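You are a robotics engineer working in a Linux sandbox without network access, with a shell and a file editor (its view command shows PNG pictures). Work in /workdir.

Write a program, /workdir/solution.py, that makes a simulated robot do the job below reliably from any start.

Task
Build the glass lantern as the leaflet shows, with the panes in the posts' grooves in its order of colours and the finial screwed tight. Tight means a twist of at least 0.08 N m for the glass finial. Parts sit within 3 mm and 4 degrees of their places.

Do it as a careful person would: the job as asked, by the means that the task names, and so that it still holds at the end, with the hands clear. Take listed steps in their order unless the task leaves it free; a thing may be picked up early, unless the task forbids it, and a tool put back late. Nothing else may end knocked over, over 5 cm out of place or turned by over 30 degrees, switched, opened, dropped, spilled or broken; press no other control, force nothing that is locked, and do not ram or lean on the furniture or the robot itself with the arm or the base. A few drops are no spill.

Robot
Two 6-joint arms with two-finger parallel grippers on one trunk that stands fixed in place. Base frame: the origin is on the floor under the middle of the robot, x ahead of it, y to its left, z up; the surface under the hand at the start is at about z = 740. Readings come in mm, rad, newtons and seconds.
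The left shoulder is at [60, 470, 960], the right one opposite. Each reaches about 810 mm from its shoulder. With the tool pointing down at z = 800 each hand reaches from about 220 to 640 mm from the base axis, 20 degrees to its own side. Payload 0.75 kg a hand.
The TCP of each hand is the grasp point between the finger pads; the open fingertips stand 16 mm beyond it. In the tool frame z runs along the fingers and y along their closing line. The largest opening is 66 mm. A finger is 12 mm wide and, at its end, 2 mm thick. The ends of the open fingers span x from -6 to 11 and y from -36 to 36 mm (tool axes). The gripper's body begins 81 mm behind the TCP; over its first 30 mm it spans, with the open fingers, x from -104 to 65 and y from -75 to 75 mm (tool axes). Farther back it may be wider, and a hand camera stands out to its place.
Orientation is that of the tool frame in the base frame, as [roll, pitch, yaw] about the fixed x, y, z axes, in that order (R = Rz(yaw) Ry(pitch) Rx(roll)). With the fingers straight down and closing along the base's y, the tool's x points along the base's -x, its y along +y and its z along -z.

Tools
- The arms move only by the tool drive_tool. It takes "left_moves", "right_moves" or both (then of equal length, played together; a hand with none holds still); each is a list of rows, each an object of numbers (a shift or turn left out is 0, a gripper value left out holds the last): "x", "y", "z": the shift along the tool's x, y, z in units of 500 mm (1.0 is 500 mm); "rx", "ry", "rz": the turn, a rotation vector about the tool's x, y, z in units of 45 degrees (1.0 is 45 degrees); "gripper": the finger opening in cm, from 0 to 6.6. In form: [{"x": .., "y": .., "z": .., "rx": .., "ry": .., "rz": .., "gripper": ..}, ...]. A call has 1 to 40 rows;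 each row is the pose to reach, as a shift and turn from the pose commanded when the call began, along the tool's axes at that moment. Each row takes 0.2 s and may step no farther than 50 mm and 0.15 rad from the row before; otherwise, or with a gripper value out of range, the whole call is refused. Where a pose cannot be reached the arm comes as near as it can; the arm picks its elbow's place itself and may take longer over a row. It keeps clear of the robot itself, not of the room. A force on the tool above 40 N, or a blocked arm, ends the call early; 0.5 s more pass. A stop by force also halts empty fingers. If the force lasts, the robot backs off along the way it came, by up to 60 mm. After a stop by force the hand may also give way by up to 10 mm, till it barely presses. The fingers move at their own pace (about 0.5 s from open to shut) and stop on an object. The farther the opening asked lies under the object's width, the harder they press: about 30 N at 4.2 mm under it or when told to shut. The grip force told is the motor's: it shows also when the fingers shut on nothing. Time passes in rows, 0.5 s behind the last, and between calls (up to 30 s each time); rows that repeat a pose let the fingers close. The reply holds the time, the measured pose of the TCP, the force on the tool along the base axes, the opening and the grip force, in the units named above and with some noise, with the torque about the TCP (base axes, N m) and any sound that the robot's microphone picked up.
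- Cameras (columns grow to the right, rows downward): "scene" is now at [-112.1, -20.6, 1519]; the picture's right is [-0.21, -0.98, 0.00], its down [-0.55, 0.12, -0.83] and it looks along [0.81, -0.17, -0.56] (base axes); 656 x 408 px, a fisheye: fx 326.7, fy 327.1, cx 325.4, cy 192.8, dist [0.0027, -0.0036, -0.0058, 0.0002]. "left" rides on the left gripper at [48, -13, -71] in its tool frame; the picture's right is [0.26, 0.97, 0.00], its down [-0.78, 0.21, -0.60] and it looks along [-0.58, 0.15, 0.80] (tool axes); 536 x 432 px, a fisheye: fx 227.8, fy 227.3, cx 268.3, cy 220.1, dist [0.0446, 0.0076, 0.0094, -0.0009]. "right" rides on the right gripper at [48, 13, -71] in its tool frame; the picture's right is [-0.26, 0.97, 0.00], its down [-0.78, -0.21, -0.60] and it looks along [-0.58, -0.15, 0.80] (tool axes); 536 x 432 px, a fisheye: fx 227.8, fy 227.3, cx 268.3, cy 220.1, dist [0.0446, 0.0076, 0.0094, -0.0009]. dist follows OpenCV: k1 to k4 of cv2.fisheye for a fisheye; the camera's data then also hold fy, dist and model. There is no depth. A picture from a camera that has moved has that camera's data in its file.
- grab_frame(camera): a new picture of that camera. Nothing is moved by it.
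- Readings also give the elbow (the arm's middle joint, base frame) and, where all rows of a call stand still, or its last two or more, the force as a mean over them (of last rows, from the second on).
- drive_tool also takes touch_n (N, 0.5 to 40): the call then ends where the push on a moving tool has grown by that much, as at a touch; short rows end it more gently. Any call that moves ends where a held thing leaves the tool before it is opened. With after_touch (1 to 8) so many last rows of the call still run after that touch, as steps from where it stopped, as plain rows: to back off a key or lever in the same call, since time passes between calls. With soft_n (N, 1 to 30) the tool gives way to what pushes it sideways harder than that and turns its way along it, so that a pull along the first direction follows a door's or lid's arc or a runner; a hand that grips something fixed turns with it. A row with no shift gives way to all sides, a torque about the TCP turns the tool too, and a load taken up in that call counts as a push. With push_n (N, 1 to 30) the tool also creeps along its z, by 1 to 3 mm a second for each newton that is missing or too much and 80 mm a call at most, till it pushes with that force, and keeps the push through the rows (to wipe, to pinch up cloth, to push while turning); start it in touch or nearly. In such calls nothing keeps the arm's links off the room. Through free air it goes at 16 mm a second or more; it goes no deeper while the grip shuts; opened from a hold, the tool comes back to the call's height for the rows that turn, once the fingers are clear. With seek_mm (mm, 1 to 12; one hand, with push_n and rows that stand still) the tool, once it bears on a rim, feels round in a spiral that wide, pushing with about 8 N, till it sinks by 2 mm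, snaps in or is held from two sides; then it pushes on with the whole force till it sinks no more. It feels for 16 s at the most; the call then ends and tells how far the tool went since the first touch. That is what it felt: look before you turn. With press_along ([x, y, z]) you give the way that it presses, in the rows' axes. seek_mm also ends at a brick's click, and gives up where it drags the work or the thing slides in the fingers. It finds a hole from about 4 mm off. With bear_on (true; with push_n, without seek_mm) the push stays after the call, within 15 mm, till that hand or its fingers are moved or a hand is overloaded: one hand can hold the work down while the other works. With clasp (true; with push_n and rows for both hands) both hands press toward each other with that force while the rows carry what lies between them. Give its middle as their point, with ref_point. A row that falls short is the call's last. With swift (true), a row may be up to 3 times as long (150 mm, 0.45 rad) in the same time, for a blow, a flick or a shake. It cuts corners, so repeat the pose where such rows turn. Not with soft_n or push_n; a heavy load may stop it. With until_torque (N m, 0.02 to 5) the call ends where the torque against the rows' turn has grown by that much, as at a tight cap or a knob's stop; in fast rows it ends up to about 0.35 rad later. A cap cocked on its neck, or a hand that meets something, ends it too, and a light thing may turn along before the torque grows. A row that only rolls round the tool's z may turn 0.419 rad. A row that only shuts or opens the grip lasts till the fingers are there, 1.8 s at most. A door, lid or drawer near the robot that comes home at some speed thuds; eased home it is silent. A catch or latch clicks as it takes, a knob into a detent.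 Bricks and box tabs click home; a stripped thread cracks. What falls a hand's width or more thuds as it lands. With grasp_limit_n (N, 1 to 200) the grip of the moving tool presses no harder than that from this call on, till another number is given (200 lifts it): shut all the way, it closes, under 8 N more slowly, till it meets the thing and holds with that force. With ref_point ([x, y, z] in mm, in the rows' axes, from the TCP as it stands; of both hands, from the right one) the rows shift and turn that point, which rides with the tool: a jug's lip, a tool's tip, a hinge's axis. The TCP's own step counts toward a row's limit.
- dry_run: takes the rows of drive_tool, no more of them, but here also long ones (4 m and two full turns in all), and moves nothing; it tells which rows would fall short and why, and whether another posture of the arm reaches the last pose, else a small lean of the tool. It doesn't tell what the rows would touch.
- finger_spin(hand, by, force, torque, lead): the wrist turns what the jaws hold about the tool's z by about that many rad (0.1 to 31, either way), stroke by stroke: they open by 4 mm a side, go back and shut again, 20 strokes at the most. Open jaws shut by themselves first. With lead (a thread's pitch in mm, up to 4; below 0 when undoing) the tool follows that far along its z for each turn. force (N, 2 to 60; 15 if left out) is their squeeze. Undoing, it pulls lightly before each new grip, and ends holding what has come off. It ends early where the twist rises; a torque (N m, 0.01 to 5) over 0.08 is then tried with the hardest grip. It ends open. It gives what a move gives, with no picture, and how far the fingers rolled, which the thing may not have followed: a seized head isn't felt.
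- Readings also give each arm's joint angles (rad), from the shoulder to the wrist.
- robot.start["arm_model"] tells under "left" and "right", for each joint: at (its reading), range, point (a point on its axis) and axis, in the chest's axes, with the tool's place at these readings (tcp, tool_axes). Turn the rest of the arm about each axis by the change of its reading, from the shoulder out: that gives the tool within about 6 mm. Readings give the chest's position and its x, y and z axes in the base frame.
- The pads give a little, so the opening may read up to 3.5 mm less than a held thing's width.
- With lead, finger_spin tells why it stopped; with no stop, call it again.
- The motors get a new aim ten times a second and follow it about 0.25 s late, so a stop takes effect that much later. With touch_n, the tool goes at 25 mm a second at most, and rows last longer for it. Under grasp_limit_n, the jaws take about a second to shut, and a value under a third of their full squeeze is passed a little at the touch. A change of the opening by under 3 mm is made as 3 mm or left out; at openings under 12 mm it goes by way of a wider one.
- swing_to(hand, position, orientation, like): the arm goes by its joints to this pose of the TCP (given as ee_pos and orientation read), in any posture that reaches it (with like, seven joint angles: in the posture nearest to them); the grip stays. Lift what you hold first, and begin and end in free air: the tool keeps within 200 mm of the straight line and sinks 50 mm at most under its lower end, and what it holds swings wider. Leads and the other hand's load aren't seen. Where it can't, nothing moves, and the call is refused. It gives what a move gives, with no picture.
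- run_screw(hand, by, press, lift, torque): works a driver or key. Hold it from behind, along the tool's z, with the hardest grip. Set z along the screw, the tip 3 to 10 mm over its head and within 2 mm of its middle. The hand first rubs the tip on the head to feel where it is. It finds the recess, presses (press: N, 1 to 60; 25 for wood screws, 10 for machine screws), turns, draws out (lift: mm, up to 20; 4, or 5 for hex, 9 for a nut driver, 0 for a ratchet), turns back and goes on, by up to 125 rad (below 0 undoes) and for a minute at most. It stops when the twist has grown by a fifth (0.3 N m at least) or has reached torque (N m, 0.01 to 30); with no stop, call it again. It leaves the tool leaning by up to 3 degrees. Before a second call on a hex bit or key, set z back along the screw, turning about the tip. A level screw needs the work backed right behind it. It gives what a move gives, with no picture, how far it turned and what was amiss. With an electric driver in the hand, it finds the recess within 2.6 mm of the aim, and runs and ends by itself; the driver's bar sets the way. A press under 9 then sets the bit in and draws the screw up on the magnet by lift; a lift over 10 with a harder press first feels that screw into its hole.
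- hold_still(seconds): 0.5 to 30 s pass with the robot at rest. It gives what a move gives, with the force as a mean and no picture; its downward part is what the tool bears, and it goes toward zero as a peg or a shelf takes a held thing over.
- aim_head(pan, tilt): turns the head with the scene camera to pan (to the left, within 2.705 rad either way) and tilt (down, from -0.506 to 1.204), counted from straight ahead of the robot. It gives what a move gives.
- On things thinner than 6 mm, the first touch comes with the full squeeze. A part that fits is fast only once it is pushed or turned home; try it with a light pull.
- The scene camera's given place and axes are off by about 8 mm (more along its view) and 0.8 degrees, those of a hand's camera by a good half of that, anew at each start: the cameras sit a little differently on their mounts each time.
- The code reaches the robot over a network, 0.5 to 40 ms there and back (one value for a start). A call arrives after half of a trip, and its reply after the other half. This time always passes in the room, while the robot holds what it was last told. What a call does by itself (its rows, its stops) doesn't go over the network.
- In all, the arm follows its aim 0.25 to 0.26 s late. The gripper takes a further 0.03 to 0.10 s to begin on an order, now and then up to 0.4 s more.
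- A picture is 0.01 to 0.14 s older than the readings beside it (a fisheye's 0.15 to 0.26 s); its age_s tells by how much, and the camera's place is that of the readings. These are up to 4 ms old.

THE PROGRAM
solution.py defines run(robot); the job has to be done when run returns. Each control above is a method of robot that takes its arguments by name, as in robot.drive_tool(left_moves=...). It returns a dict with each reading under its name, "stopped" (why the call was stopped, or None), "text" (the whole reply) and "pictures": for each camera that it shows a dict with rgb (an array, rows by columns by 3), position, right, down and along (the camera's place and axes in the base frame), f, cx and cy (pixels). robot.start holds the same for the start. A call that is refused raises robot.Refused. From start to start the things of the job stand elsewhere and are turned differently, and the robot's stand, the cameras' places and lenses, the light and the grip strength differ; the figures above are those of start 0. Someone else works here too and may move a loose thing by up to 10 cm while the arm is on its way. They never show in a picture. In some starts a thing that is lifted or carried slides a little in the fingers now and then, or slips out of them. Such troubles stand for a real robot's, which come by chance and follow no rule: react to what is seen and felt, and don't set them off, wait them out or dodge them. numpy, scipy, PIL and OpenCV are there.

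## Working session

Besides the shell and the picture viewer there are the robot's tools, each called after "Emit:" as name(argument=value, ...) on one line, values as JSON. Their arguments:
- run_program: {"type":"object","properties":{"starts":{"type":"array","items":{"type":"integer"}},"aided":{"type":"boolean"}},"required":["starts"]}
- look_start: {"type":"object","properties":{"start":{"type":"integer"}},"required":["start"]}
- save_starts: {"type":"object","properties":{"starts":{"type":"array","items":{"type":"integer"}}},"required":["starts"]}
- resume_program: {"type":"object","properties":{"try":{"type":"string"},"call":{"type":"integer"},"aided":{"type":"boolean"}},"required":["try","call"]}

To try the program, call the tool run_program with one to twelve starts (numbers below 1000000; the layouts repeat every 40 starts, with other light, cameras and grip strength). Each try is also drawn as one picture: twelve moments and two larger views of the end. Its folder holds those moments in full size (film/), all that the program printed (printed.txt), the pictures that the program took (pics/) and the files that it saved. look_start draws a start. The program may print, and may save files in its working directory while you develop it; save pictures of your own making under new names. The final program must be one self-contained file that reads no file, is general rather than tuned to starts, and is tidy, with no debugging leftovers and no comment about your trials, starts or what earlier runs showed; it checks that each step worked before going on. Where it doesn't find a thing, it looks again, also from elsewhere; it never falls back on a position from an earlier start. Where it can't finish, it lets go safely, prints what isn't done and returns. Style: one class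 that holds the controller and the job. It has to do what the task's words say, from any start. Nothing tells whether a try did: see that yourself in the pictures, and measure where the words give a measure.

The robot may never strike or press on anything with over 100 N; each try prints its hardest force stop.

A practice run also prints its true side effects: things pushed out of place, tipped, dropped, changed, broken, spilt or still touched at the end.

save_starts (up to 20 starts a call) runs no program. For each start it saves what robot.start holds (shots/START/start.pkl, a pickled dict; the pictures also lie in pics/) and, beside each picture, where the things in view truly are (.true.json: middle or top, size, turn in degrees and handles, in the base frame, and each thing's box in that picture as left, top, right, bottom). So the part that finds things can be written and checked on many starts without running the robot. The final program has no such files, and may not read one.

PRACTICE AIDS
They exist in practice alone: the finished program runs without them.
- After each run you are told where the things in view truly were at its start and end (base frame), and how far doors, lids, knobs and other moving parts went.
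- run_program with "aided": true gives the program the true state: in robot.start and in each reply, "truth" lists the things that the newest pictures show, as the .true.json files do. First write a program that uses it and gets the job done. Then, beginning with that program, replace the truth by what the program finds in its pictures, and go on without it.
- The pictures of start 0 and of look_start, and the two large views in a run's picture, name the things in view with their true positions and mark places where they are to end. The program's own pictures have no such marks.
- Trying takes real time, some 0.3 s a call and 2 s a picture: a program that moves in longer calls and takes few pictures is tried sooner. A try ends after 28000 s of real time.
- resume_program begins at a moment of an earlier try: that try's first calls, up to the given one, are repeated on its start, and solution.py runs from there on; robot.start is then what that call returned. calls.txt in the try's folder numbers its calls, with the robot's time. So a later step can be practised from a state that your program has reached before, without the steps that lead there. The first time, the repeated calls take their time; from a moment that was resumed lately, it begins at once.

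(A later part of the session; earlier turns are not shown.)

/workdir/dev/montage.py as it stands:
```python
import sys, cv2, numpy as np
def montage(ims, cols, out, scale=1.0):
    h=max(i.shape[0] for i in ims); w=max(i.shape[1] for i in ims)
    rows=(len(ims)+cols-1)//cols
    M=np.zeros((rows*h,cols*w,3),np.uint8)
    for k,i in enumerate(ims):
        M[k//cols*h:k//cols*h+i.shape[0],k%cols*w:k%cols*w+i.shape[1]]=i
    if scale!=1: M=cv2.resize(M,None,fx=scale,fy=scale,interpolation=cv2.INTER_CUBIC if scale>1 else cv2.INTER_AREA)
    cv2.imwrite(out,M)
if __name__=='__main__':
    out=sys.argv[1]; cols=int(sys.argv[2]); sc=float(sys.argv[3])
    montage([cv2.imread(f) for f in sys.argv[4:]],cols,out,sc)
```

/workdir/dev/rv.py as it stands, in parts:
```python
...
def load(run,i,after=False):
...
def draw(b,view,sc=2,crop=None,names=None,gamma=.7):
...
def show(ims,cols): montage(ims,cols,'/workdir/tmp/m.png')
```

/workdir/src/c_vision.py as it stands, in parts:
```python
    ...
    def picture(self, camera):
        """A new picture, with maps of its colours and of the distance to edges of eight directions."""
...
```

View /workdir/runs/023_start53/film.png

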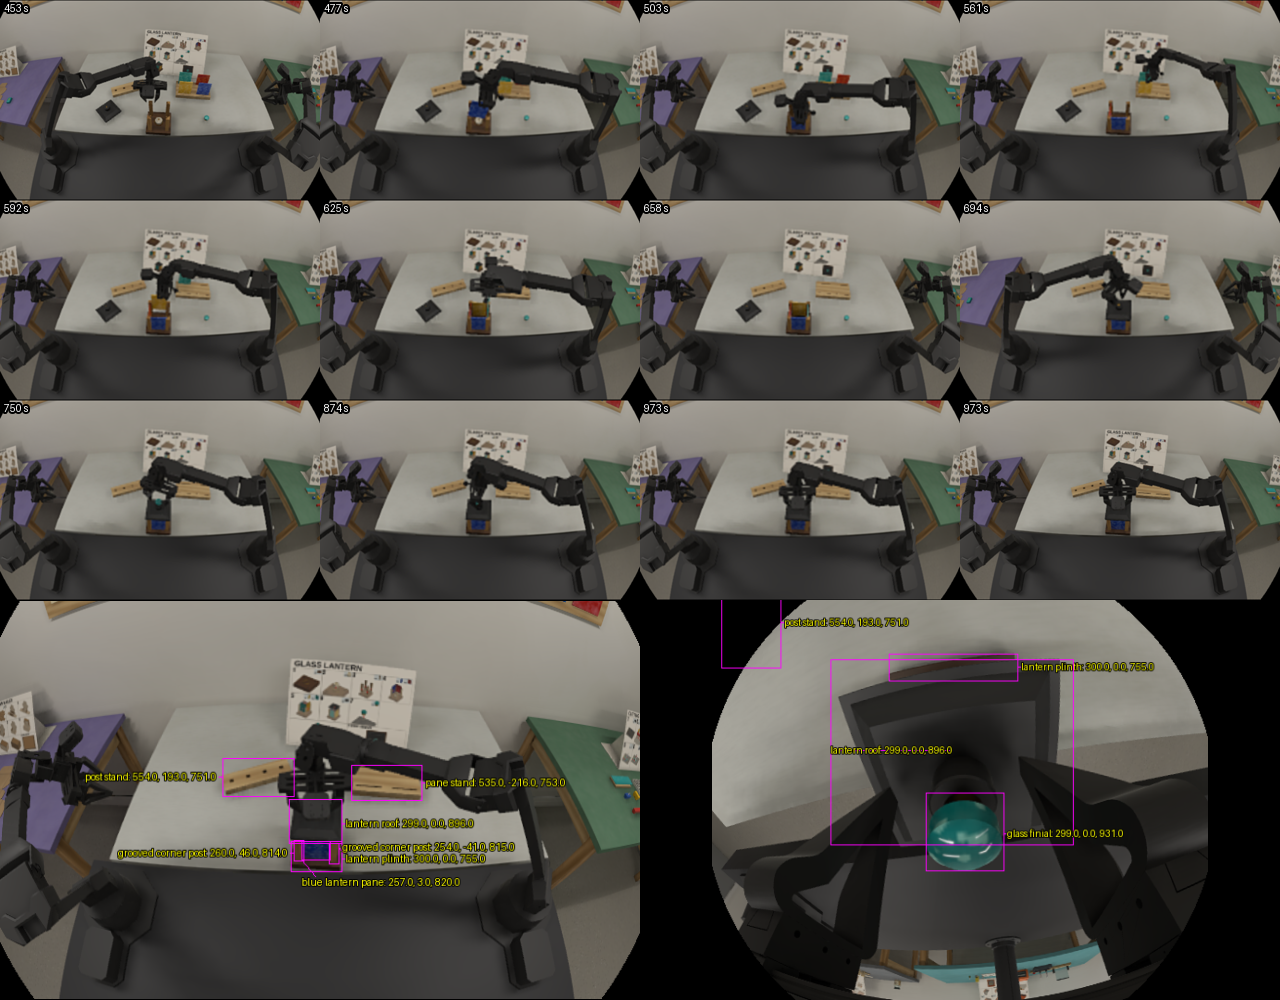

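```bash
cd /workdir/dev; grep -E "look .* roof" ../runs/022_start53/dbg.txt | tail -13 | cut -c1-30 | tr '\n' ';'; grep -E "look" ../runs/023_start53/dbg.txt | cut -c1-24 | tr '\n' ';'; cat > z1.py <<'E'
from rv import *
ims=[]
for a in sys.argv[1:]:
    run,i,n,z,r=a.split(':'); b,cam=load(run,int(i),True); v=b.picture(cam)
    for names in ([],[n]+(['finial'] if n=='roof' else [])): ims.append(draw(b,v,240//int(r),(n,float(z),int(r)),names,.45))
show(ims[::2]+ims[1::2],len(ims)//2)
E
```

```text
[354 631s] look 153 right roof;[369 663s] look 159 left roof ;[371 665s] look 160 left roof ;[373 667s] look 161 left roof ;[376 671s] look 162 left roof ;[378 674s] look 163 left pane ;[380 676s] look 164 right plin;[381 676s] look 165 left plint;[383 678s] look 166 right plin;[384 678s] look 167 left plint;[387 687s] look 168 right plin;[388 687s] look 169 left plint;[392 694s] look 170 left pane ;[395 702s] look 171 righ;[397 705s] look 172 righ;[399 706s] look 173 righ;[402 710s] look 174 righ;[404 714s] look 175 righ;[406 716s] look 176 righ;[408 717s] look 177 righ;[410 718s] look 178 righ;[412 720s] look 179 righ;[414 723s] look 180 righ;[416 750s] look 181 righ;[418 791s] look 182 righ;[420 874s] look 183 righ;[422 973s] look 184 righ;
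```

```bash
cd /workdir; ls; wc -l src/* dev/*
```

```text
__pycache__
dev
pics
runs
shots
solution.py
src
start0
tmp
   330 src/a_head.py
   134 src/b_state.py
   286 src/c_vision.py
   140 src/d_move.py
   100 src/e_plan.py
    95 src/f_find.py
   157 src/g_handle.py
    98 src/h_job.py
    14 dev/a1.py
     6 dev/a2.py
    21 dev/a3.py
    28 dev/a4.py
    24 dev/a5.py
    20 dev/a6.py
    14 dev/a7.py
    18 dev/a8.py
    48 dev/a9.py
    11 dev/b1.py
    15 dev/b2.py
    20 dev/b3.py
    22 dev/b4.py
    13 dev/b5.py
    49 dev/ba.py
    58 dev/base.py
    57 dev/dbg.py
    17 dev/dk.py
    30 dev/e1.py
    26 dev/e2.py
    16 dev/e3.py
    47 dev/fing.py
    20 dev/g1.py
    16 dev/k1.py
    20 dev/lay.py
     0 dev/layouts.json
     2 dev/lg.sh
     2 dev/mk.sh
    19 dev/mock.py
    12 dev/montage.py
    23 dev/o1.py
    20 dev/off.py
    24 dev/p1.py
    15 dev/p2.py
    42 dev/p3.py
    13 dev/plot.py
     3 dev/res.sh
    26 dev/rv.py
    10 dev/s1.py
    25 dev/s2.py
     7 dev/s3.py
    40 dev/sf.py
    14 dev/sh.py
    15 dev/shm.py
    23 dev/tab.py
   150 dev/vis.py
    49 dev/x1.py
    18 dev/x10.py
    26 dev/x2.py
    48 dev/x3.py
    20 dev/x4.py
     5 dev/x5.py
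    11 dev/x6.py
    18 dev/x7.py
    15 dev/x8.py
     5 dev/x9.py
    14 dev/xc.py
     6 dev/z1.py
  2690 total
```

```bash
cd /workdir; cat src/a_head.py src/b_state.py
```

```text
"""Builds the glass lantern: tea light, four posts, four panes, roof and finial.

The arms are soft and read some degrees off, so one Kalman filter holds the pose of every
part together with the errors of joints and cameras.  It is fed by fitting edge models of
the parts to the pictures.  The last millimetre of each fit is found by touch.
Units: mm, rad, N.  Poses are 4x4 matrices; a part's origin is the middle of its foot.
"""
from functools import cache
from itertools import permutations, product
from types import SimpleNamespace

import cv2
import numpy as np
from scipy.spatial import ConvexHull
from scipy.spatial.transform import Rotation

SIDE = {"left": 1, "right": -1}
TOOLS = [f"{hand} tool" for hand in SIDE]
TABLE = 740.0
QUARTER = np.pi / 2

# The arms: link lengths, joint limits with a reserve, how far each joint sags and sticks, and N mm per rad.
SHOULDER, UPPER_ARM, FOREARM, HAND = (60.0, 470.0, 960.0), (59.5, 0.0, 300.0), 300.0, 199.8
JOINT_LOW = np.array([-2.0, -1.5, 0.5, -2.7, 0.2, -2.95])
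JOINT_HIGH = np.array([2.4, 1.18, 2.9, 2.7, 2.15, 2.95])
SAG = np.array([0.0, 0.020, 0.009, 0.0, 0.0, 0.0])
STICK = np.array([0.0045, 0.012, 0.006, 0.0015, 0.0015, 0.0035])
STIFFNESS = np.array([80e3, 230e3, 170e3, 85e3, 100e3, 25e3])
OPEN = 66.0
PAD = (2.5, 0.0, 8.0)

# Edges of one finger that its own camera sees (tool axes, y from the pad).
FINGER_EDGES = np.array([
    [[6.1, 0.17, 16.86], [-0.35, 0.04, 16.58]], [[-3.08, 0.41, 13.1], [-24.94, 6.37, -48.7]],
    [[8.22, 3.3, 14.78], [17.74, 22.78, -31.64]], [[9.08, 6.48, -40.32], [6.63, 4.29, -25.24]],
    [[11.2, 6.74, -44.32], [17.4, 7.38, -50.85]], [[14.31, 7.75, -55.22], [6.66, 7.72, -55.23]]])

# The parts.
PLINTH_HEIGHT, SOCKET, TENON, POST_LENGTH = 24.0, 43.0, 14.0, 129.0
PANE_WIDTH, PANE_HEIGHT, SKIRT, BOSS, STUD = 77.0, 113.0, 8.0, 43.0, 8.0
POSTS = [f"post {i}" for i in range(4)]
PANES = [f"pane {i}" for i in range(4)]
LARGE, SMALL = ("plinth", "roof", "pane stand", "post stand"), ("tea light", "finial")
LOOSE = ("roof", "tea light", "finial")
# The leaflet: colours round the lantern, anticlockwise from above, and the order of fitting.
AROUND = ("teal", "yellow", "red", "blue")
FITTING = ("blue", "red", "yellow", "teal")

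# Colours against the table's white, as logs: brightness, red / green, green / blue; mean and spread.
COLOURS = {
    "walnut": ((-0.85, 0.27, 0.24), (0.25, 0.08, 0.10)),
    "oak": ((-0.60, 0.23, 0.40), (0.35, 0.09, 0.14)),
    "pine": ((-0.35, 0.17, 0.30), (0.25, 0.07, 0.10)),
    "slate": ((-1.15, 0.00, -0.02), (0.30, 0.07, 0.08)),
    "ivory": ((0.08, 0.04, 0.08), (0.10, 0.04, 0.05)),
    "flame": ((-0.35, 0.22, 0.70), (0.35, 0.15, 0.40)),
    "yellow": ((-0.50, 0.21, 0.85), (0.35, 0.12, 0.25)),
    "red": ((-1.15, 0.90, 0.42), (0.40, 0.35, 0.25)),
    "blue": ((-0.75, -0.22, -0.55), (0.40, 0.20, 0.30)),
    "teal": ((-0.55, -0.70, 0.03), (0.45, 0.35, 0.13)),
}


class Setback(Exception):
    """A step did not work."""


def frame(p=(0, 0, 0), turn=(0, 0, 0)):
    """Pose from a position and a rotation vector; both may be stacked."""
    p, turn = np.broadcast_arrays(np.asarray(p, float), np.asarray(turn, float))
    m = np.zeros(p.shape[:-1] + (4, 4))
    m[..., :3, :3], m[..., :3, 3], m[..., 3, 3] = Rotation.from_rotvec(turn.copy()).as_matrix(), p, 1
    return m


def upright(x=0.0, y=0.0, z=0.0, yaw=0.0):
    """Level pose from a position and a heading, or a stack of them."""
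    x, y, z, yaw = np.broadcast_arrays(x, y, z, yaw)
    return frame(np.stack([x, y, z], -1), yaw[..., None] * np.array([0.0, 0.0, 1.0]))


def twist(v):
    return frame(v[..., :3], v[..., 3:])


def untwist(m):
    return np.r_[m[:3, 3], Rotation.from_matrix(m[:3, :3]).as_rotvec()]


def inv(m):
    return np.linalg.inv(m)


def carry(m, points):
    return points @ np.swapaxes(m[..., :3, :3], -1, -2) + m[..., None, :3, 3]


def adjoint(m):
    out = np.zeros((6, 6))
    out[:3, :3] = out[3:, 3:] = m[:3, :3]
    out[:3, 3:] = np.cross(m[:3, 3], m[:3, :3].T).T
    return out


def spin(axis, angle):
    """Rotation matrix about x, y or z (0, 1, 2)."""
    i, j, m = (axis + 1) % 3, (axis + 2) % 3, np.eye(3)
    m[i, i] = m[j, j] = np.cos(angle)
    m[j, i], m[i, j] = np.sin(angle), -np.sin(angle)
    return m


def heading(m):
    return np.arctan2(m[1, 0], m[0, 0])


def wrap(angle, period=2 * np.pi):
    return (angle + period / 2) % period - period / 2


def forward(hand, q):
    """Tool pose, and a point on and the direction of each joint's axis."""
    s, r, p = -SIDE[hand], np.eye(3), np.multiply(SHOULDER, (1, SIDE[hand], 1))
    links = ((2, s, (0, 0, 0)), (1, 1, UPPER_ARM), (1, 1, (0, 0, FOREARM)),
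             (2, s, (0, 0, 0)), (1, 1, (0, 0, 0)), (2, s, (0, 0, HAND)))
    points, axes, tool = [], [], np.eye(4)
    for angle, (axis, sign, link) in zip(q, links):
        points.append(p)
        axes.append(sign * r[:, axis])
        r = r @ spin(axis, sign * angle)
        p = p + r @ link
    tool[:3, :3], tool[:3, 3] = r, p
    return tool, np.array(points), np.array(axes)


def inverse(hand, tool):
    """Joint angles (elbow up) for a tool pose, or for a stack of them; out of reach the arm is stretched."""
    s, upper, bend = -SIDE[hand], np.hypot(UPPER_ARM[0], UPPER_ARM[2]), np.arctan2(UPPER_ARM[0], UPPER_ARM[2])
    x, y, z = (tool[..., :3, 3] - HAND * tool[..., :3, 2] - np.multiply(SHOULDER, (1, SIDE[hand], 1))).T
    elbow = np.arccos(np.clip((x * x + y * y + z * z - upper ** 2 - FOREARM ** 2) / (2 * upper * FOREARM), -1, 1))
    waist = np.arctan2(y, x)
    lift = np.arctan2(np.hypot(x, y), z) - np.arctan2(FOREARM * np.sin(elbow), upper + FOREARM * np.cos(elbow))
    a, b, c = (tool[..., i, :3].T for i in range(3))
    a, b = np.cos(waist) * a + np.sin(waist) * b, np.cos(waist) * b - np.sin(waist) * a
    a, c = np.cos(lift + elbow) * a - np.sin(lift + elbow) * c, np.sin(lift + elbow) * a + np.cos(lift + elbow) * c
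    return np.array([s * waist, lift - bend, elbow + bend, s * np.arctan2(b[2], a[2]),
                     np.arccos(np.clip(c[2], -1, 1)), s * np.arctan2(c[1], -c[0])]).T


def mount(hand):
    """Where a hand's camera is meant to sit on the tool."""
    s, m = SIDE[hand], frame((48, -13 * SIDE[hand], -70.5))
    axes = [[0.2555 * s, -0.7755, -0.578], [0.967, 0.2055 * s, 0.153 * s], [0.0, -0.5975, 0.802]]
    m[:3, :3] = Rotation.from_matrix(axes).as_matrix()
    return m


def square(hx, hy, z, x=0.0, y=0.0):
    return np.array([(x + hx, y + hy, z), (x - hx, y + hy, z), (x - hx, y - hy, z), (x + hx, y - hy, z)], float)


def circle(r, z):
    a = np.arange(32) * np.pi / 16
    return np.c_[r * np.cos(a), r * np.sin(a), np.full(32, z)]


def grid(xs, ys, zs):
    return np.array(list(product(xs, ys, zs)), float)


def rim(corners):
    """The edges round a polygon."""
    return np.stack([corners, np.roll(corners, 1, 0)], 1)


def walls(low, high):
    """The edges of a block between two polygons."""
    return np.r_[rim(low), rim(high), np.stack([low, high], 1)]


def solid(*corners):
    """Convex body: its corners, and its faces as rows (normal, offset)."""
    corners = np.concatenate(corners)
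    hull = ConvexHull(corners)
    return SimpleNamespace(corners=corners[hull.vertices], faces=np.unique(hull.equations.round(4), axis=0))


def placed(body, m):
    normals = body.faces[:, :3] @ m[:3, :3].T
    return SimpleNamespace(corners=carry(m, body.corners), faces=np.c_[normals, body.faces[:, 3] - normals @ m[:3, 3]])


def along(edges, weights, count):
    """Points spread over edges in proportion to their weights, and the edges' directions there."""
    ends = np.cumsum(weights)
    at = (np.arange(count) + 0.5) * ends[-1] / count
    i = np.searchsorted(ends, at)
    run = edges[i, 1] - edges[i, 0]
    return edges[i, 1] - run * ((ends[i] - at) / weights[i])[:, None], run / np.linalg.norm(run, axis=1)[:, None]


def shape(edges, solids, paint, outlines=(), period=2 * np.pi):
    """A part's model.  Paint maps colours to points in the part; outlines are its round bodies."""
    edges = np.concatenate(edges)
    lengths = np.linalg.norm(edges[:, 1] - edges[:, 0], axis=1)
    cloud = np.concatenate([along(edges, lengths, int(lengths.sum() / 6))[0]] + [s.corners for s in solids])
    return SimpleNamespace(edges=edges, solids=solids, paint=paint, outlines=outlines, period=period, cloud=cloud)


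def block(hx, hy, height, paint):
    low, high = square(hx, hy, 0), square(hx, hy, height)
    return shape([walls(low, high)], [solid(low, high)], paint, period=np.pi)


def make_shapes():
    h = PLINTH_HEIGHT
    low, high = square(64, 64, 0), square(64, 64, h)
    sockets = [rim(square(5.9, 5.9, h, x, y)) for x, y, _ in square(SOCKET, SOCKET, 0)]
    ring = [rim(circle(22.4, h + 6)), rim(circle(19.9, h + 6))]
    spots = grid((-54, -27, 0, 27, 54), (-54, -27, 0, 27, 54), (h,))
    plinth = shape([walls(low, high)] + ring + sockets, [solid(low, high)], {"walnut": spots}, period=QUARTER)

    w, g, e = 9.0, 2.7, 4.1
    section = np.array([(w, w), (g, w), (g, e), (-g, e), (-g, w), (-w, w), (-w, -w), (w, -w), (w, -g), (e, -g), (e, g), (w, g)])
    foot, top = (np.c_[section, np.full(12, z)] for z in (TENON, POST_LENGTH))
    post = shape([rim(top), rim(square(w, w, TENON)), np.stack([foot, top], 1)[[0, 1, 4, 5, 6, 7, 8, 11]]],
                 [solid(square(w, w, TENON), square(w, w, POST_LENGTH)), solid(square(5, 5, 0), square(5, 5, TENON))],
                 {"oak": grid((-7, 7), (-7, 7), (50, 90, 127))})

    hem, low, high = square(55.4, 55.4, 0), square(58, 58, SKIRT), square(58, 58, 11)
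    flat, boss = square(39.7, 39.7, 23.6), solid(circle(15.9, 23.6), circle(15.9, BOSS))
    roof = shape([rim(hem), walls(low, high), rim(flat), rim(circle(15.9, BOSS))],
                 [solid(hem, hem + (0, 0, SKIRT)), solid(low, high), solid(square(52, 52, 11), flat), boss,
                  solid(square(2, 2, BOSS), square(2, 2, BOSS + STUD))],
                 {"slate": grid((-51, -25, 25, 51), (-51, -25, 25, 51), (9,))}, [boss], QUARTER)

    body = solid(circle(19.2, 0), circle(19.2, 18.2))
    light = shape([rim(circle(19.2, 18.2))], [body, solid(square(3, 3, 18), square(2, 2, 38))],
                  {"ivory": circle(14, 18)[::4], "flame": grid((0,), (0,), (24, 27, 30, 33))}, [body], 0)

    knob = solid(circle(9, 9), circle(14, 12.7), circle(14, 22), circle(10, 26), circle(4, 28))
    finial = shape([rim(circle(8.9, 0)), rim(circle(14, 22))], [knob, solid(circle(8.9, 0), circle(8.9, 9))],
                   {"teal": np.r_[circle(9, 20)[::4], [(0, 0, 23)]]}, [knob], 0)

    return {"plinth": plinth, "post": post, "roof": roof, "tea light": light, "finial": finial,
            "pane": block(PANE_WIDTH / 2, 2, PANE_HEIGHT, {"glass": grid((-28, 0, 28), (0,), (60, 100))}),
            "post stand": block(110, 35, 22, {"pine": grid((-100, -55, 0, 55, 100), (-26, 26), (22,))}),
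            "pane stand": block(108, 60, 26, {"pine": grid((-100, 0, 100), (-53, 0, 53), (26,))})}


@cache
def finger_solids(opening):
    out = []
    for s in (1, -1):
        blade = np.array([(-2, 0, 17), (7.6, 0, 17), (-2, 2.4, 17), (7.6, 2.4, 17), (-26, 6.5, -53), (11, 6.5, -44),
                          (-26, 26, -40), (19, 25, -36), (19, 7, -53)])
        for corners in (blade, grid((-27, 21), (7, 42), (-38, -81))):
            out.append(solid((corners + (0, opening / 2, 0)) * (1, s, 1)))
    return out


@cache
def gripper_solids(hand, opening):
    body = solid(grid((-104, 65), (-75, 75), (-81, -125)))
    camera = solid(carry(mount(hand), grid((-24, 24), (-24, 24), (-30, 6))))
    return finger_solids(opening) + [body, camera]


def leaning(tilt):
    """The tool pointing down and this much toward +x, with its camera on the low side."""
    return frame(turn=np.multiply.outer(np.pi - np.asarray(tilt), (0, 1, 0)))


def grasps(height, width, headings, tilts, best, shifts=(0,), pad=PAD):
    """Ways to take a part by its middle at this height: tool poses in its frame, and what speaks against each."""
    turn, tilt, shift = grid(np.arange(headings) * 2 * np.pi / headings, tilts, shifts).T
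    poses = upright(z=height, yaw=turn) @ upright(shift) @ leaning(tilt) @ inv(frame(pad))
    return SimpleNamespace(poses=poses, cost=np.square(tilt - best) + 0.003 * np.abs(shift), width=width,
                           opening=min(width + 20, OPEN))


def make_grasps():
    tilts = np.arange(0, 1, 0.15)
    return {"plinth": grasps(PLINTH_HEIGHT + 4, 45, 12, tilts, 0.1, pad=(4, 0, 14)),
            "tea light": grasps(16, 38, 24, tilts, 0.1, pad=(3, 0, 10)),
            "post": grasps(POST_LENGTH - 21, 18, 4, tilts, 0.2),
            "pane": grasps(PANE_HEIGHT - 17, 4, 2, tilts[:5], 0.15, (0, -15)),
            "roof": grasps(36, 32, 12, tilts, 0.1),
            "finial": grasps(17, 28, 24, tilts, 0.0, pad=(0, 0, 8))}


# Where the parts belong, in the plinth's frame.
QUARTERS = upright(yaw=np.arange(4) * QUARTER)
POST_SEATS = QUARTERS @ upright(-SOCKET, -SOCKET, PLINTH_HEIGHT - TENON)
PANE_SEATS = (QUARTERS[:, None] @ upright(0, -SOCKET, PLINTH_HEIGHT) @ QUARTERS[::2]).reshape(8, 4, 4)
ROOF_SEATS = QUARTERS @ upright(z=PLINTH_HEIGHT - TENON + POST_LENGTH - SKIRT)
LIGHT_SEATS = upright(z=PLINTH_HEIGHT, yaw=np.arange(12) * np.pi / 6)
FINIAL_SEATS = LIGHT_SEATS @ upright(z=ROOF_SEATS[0, 2, 3] + BOSS - PLINTH_HEIGHT)
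# Close fits: their depth, the part's half diagonal, and how it is worked in.
FITS = {"post": SimpleNamespace(depth=TENON, radius=7.3, tilt=0.24, off=-3, on=1, push=1.6, caught=1.5),
        "tea light": SimpleNamespace(depth=6, radius=19.2, tilt=0.1, off=-3, on=1, push=1.6, caught=1.2),
        "roof": SimpleNamespace(depth=SKIRT, radius=76, tilt=0.05, off=5, on=-4, push=0, caught=0)}
SEATS = {"roof": ROOF_SEATS, "tea light": LIGHT_SEATS, "finial": FINIAL_SEATS}


def project(view, points):
    """Fisheye picture coordinates of points in the camera's axes."""
    r = np.hypot(points[..., 0], points[..., 1]) + 1e-9
    t = np.arctan2(r, points[..., 2])
    k, t2 = view.dist, t * t
    d = t * (1 + t2 * (k[0] + t2 * (k[1] + t2 * (k[2] + t2 * k[3])))) / r
    return points[..., :2] * d[..., None] * view.focal + view.centre


def pixels(view, uv):
    """Row and column of each picture point, held within the picture."""
    uv = np.clip(uv + 0.5, 0, np.array(view.open.shape[::-1]) - 1).astype(int)
    return uv[..., 1], uv[..., 0]


def hidden(eye, points, solids, grown):
    """Which points lie behind or in one of the solids, each grown by that much."""
    out, rays = np.zeros(len(points), bool), points - eye
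    for body in solids:
        slope = rays @ body.faces[:, :3].T + 1e-12
        t = (grown - body.faces[:, 3] - body.faces[:, :3] @ eye) / slope
        out |= np.where(slope < 0, t, 0).max(1).clip(0) < np.where(slope > 0, t, 1).min(1).clip(None, 1)
    return out


class LanternBuilder:
    """The controller and the job."""

    def __init__(self, robot):
        self.robot, self.reading = robot, robot.start
        self.random = np.random.default_rng(0)
        self.shapes, self.grasps = make_shapes(), make_grasps()
        self.nodes, self.cov = {}, np.zeros((0, 0))
        self.joints, self.aim, self.opening = {}, {}, {}
        self.doubtful, self.held = set(), None
        self.add("head", None, np.eye(4), (0, 0, 0, 0, 0, 0))
        self.add("scene", "head", np.eye(4), (6, 6, 10, 0.012, 0.012, 0.012))
        for hand in SIDE:
            self.add(f"{hand} shoulder", None, np.eye(4), (4, 4, 3, 0.001, 0.001, 0))
            self.add(f"{hand} arm", f"{hand} shoulder", np.eye(4), (0.02, 0.015, 0.015, 0.05, 0.03, 0.03))
            self.nodes[f"{hand} arm"].offset = np.zeros(6)
            self.add(f"{hand} tool", f"{hand} arm", np.eye(4), (0, 0, 0, 0, 0, 0))
            self.add(hand, f"{hand} tool", mount(hand), (3, 3, 5, 0.006, 0.006, 0.006))
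        self.take(robot.start)

    # ------------------------------------------------------------------ what is known

    def add(self, name, parent, pose, sigma, kind=None):
        """Enters a frame, whose pose is relative to its parent, with six uncertainties."""
        slot = slice(len(self.cov), len(self.cov) + 6)
        self.cov = np.pad(self.cov, (0, 6))
        self.nodes[name] = SimpleNamespace(parent=parent, pose=pose, slot=slot, offset=None, colour=None,
                                           shape=self.shapes.get(kind), grasps=self.grasps.get(kind), found=False)
        self.loosen(name, sigma)

    def loosen(self, name, sigma):
        slot = self.nodes[name].slot
        self.cov[slot, slot] += np.diag(np.square(sigma) + 1e-12)

    def reset(self, name, parent, pose, sigma):
        """Forgets what was known about a frame."""
        node = self.nodes[name]
        node.parent, node.pose = parent, pose
        self.cov[node.slot], self.cov[:, node.slot] = 0, 0
        self.loosen(name, sigma)

    def pose(self, name):
        if name is None:
            return np.eye(4)
        return self.pose(self.nodes[name].parent) @ self.nodes[name].pose

    def between(self, base, name):
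        return inv(self.pose(base)) @ self.pose(name)

    def sensitivity(self, base, name):
        """How the errors in the filter move a frame, in its own axes, against another."""
        out = np.zeros((6, len(self.cov)))
        for link, sign in ((name, 1), (base, -1)):
            while link is not None:
                node = self.nodes[link]
                if node.offset is None:
                    out[:, node.slot] += sign * adjoint(self.pose(link))
                else:
                    hand = link.split()[0]
                    _, points, axes = forward(hand, self.joints[hand] + node.offset)
                    out[:, node.slot] += sign * adjoint(self.pose(node.parent)) @ np.c_[np.cross(points, axes), axes].T
                link = node.parent
        return adjoint(inv(self.pose(name))) @ out

    def doubt(self, base, name):
        g = self.sensitivity(base, name)
        return g @ self.cov @ g.T

    def observe(self, base, name, pose, sigma):
        """Takes in that one frame has this pose in another."""
        shift = untwist(inv(self.between(base, name)) @ pose)
        self.correct(self.sensitivity(base, name), shift, np.diag(np.square(sigma)))

    def correct(self, g, shift, noise):
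        """The filter's update for a measured shift, to which the errors contribute by g."""
        gain = self.cov @ g.T @ np.linalg.inv(g @ self.cov @ g.T + noise)
        change, keep = gain @ shift, np.eye(len(self.cov)) - gain @ g
        self.cov = keep @ self.cov @ keep.T + gain @ noise @ gain.T
        for node in self.nodes.values():
            if node.offset is None:
                node.pose = node.pose @ twist(change[node.slot])
            else:
                node.offset += change[node.slot]
        self.place_arms()

    def attach(self, name, parent):
        """Lets a part ride with another frame from now on."""
        node, step = self.nodes[name], np.eye(len(self.cov))
        step[node.slot] = self.sensitivity(parent, name)
        node.pose, node.parent = self.between(parent, name), parent
        self.cov = step @ self.cov @ step.T

    def family(self, name):
        """A part and all that stand in it."""
        return [name] + [m for n, node in self.nodes.items() if node.parent == name for m in self.family(n)]

    def parts(self, without=()):
        return [n for n, node in self.nodes.items() if node.found and n not in without]

    def place_arms(self):
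        for hand in SIDE:
            node = self.nodes[f"{hand} arm"]
            node.pose = forward(hand, self.joints[hand] + node.offset)[0]

    def take(self, reply):
        """Takes in the robot's readings.  An arm that has moved has new play in its joints."""
        self.reading = reply
        for hand in SIDE:
            tool = frame(reply[f"{hand}_ee_pos"], Rotation.from_euler("xyz", reply[f"{hand}_orientation"]).as_rotvec())
            q = inverse(hand, tool)
            travel = np.abs(q - self.joints.get(hand, q + 1)).max()
            self.joints[hand], self.opening[hand] = q, reply[f"{hand}_grip_width"]
            if travel > 0.003:
                self.reset(f"{hand} tool", f"{hand} arm", np.eye(4), (0.5, 0.5, 0.5, 0.002, 0.002, 0.002))
                self.loosen(f"{hand} arm", np.full(6, 0.0007 * min(1.0, travel) ** 0.5))
        self.place_arms()
        return reply

    def solids(self, names):
        return [placed(body, self.pose(n)) for n in names for body in self.nodes[n].shape.solids]

    def robot_solids(self, camera):
        """What of the robot can block a camera's sight."""
        out = []
        for hand in SIDE:
            tool = self.pose(f"{hand} tool")
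            out += [placed(body, tool) for body in finger_solids(self.opening[hand])]
            if hand != camera:
                out += [placed(body, tool) for body in gripper_solids(hand, OPEN)[-2:]]
                _, points, _ = forward(hand, self.joints[hand])
                cube, spine = grid((-45, 45), (-45, 45), (-45, 45)), [*points[1:4], tool[:3, 3] - 130 * tool[:3, 2]]
                out += [solid(a + cube, b + cube) for a, b in zip(spine, spine[1:])]
        return out
```

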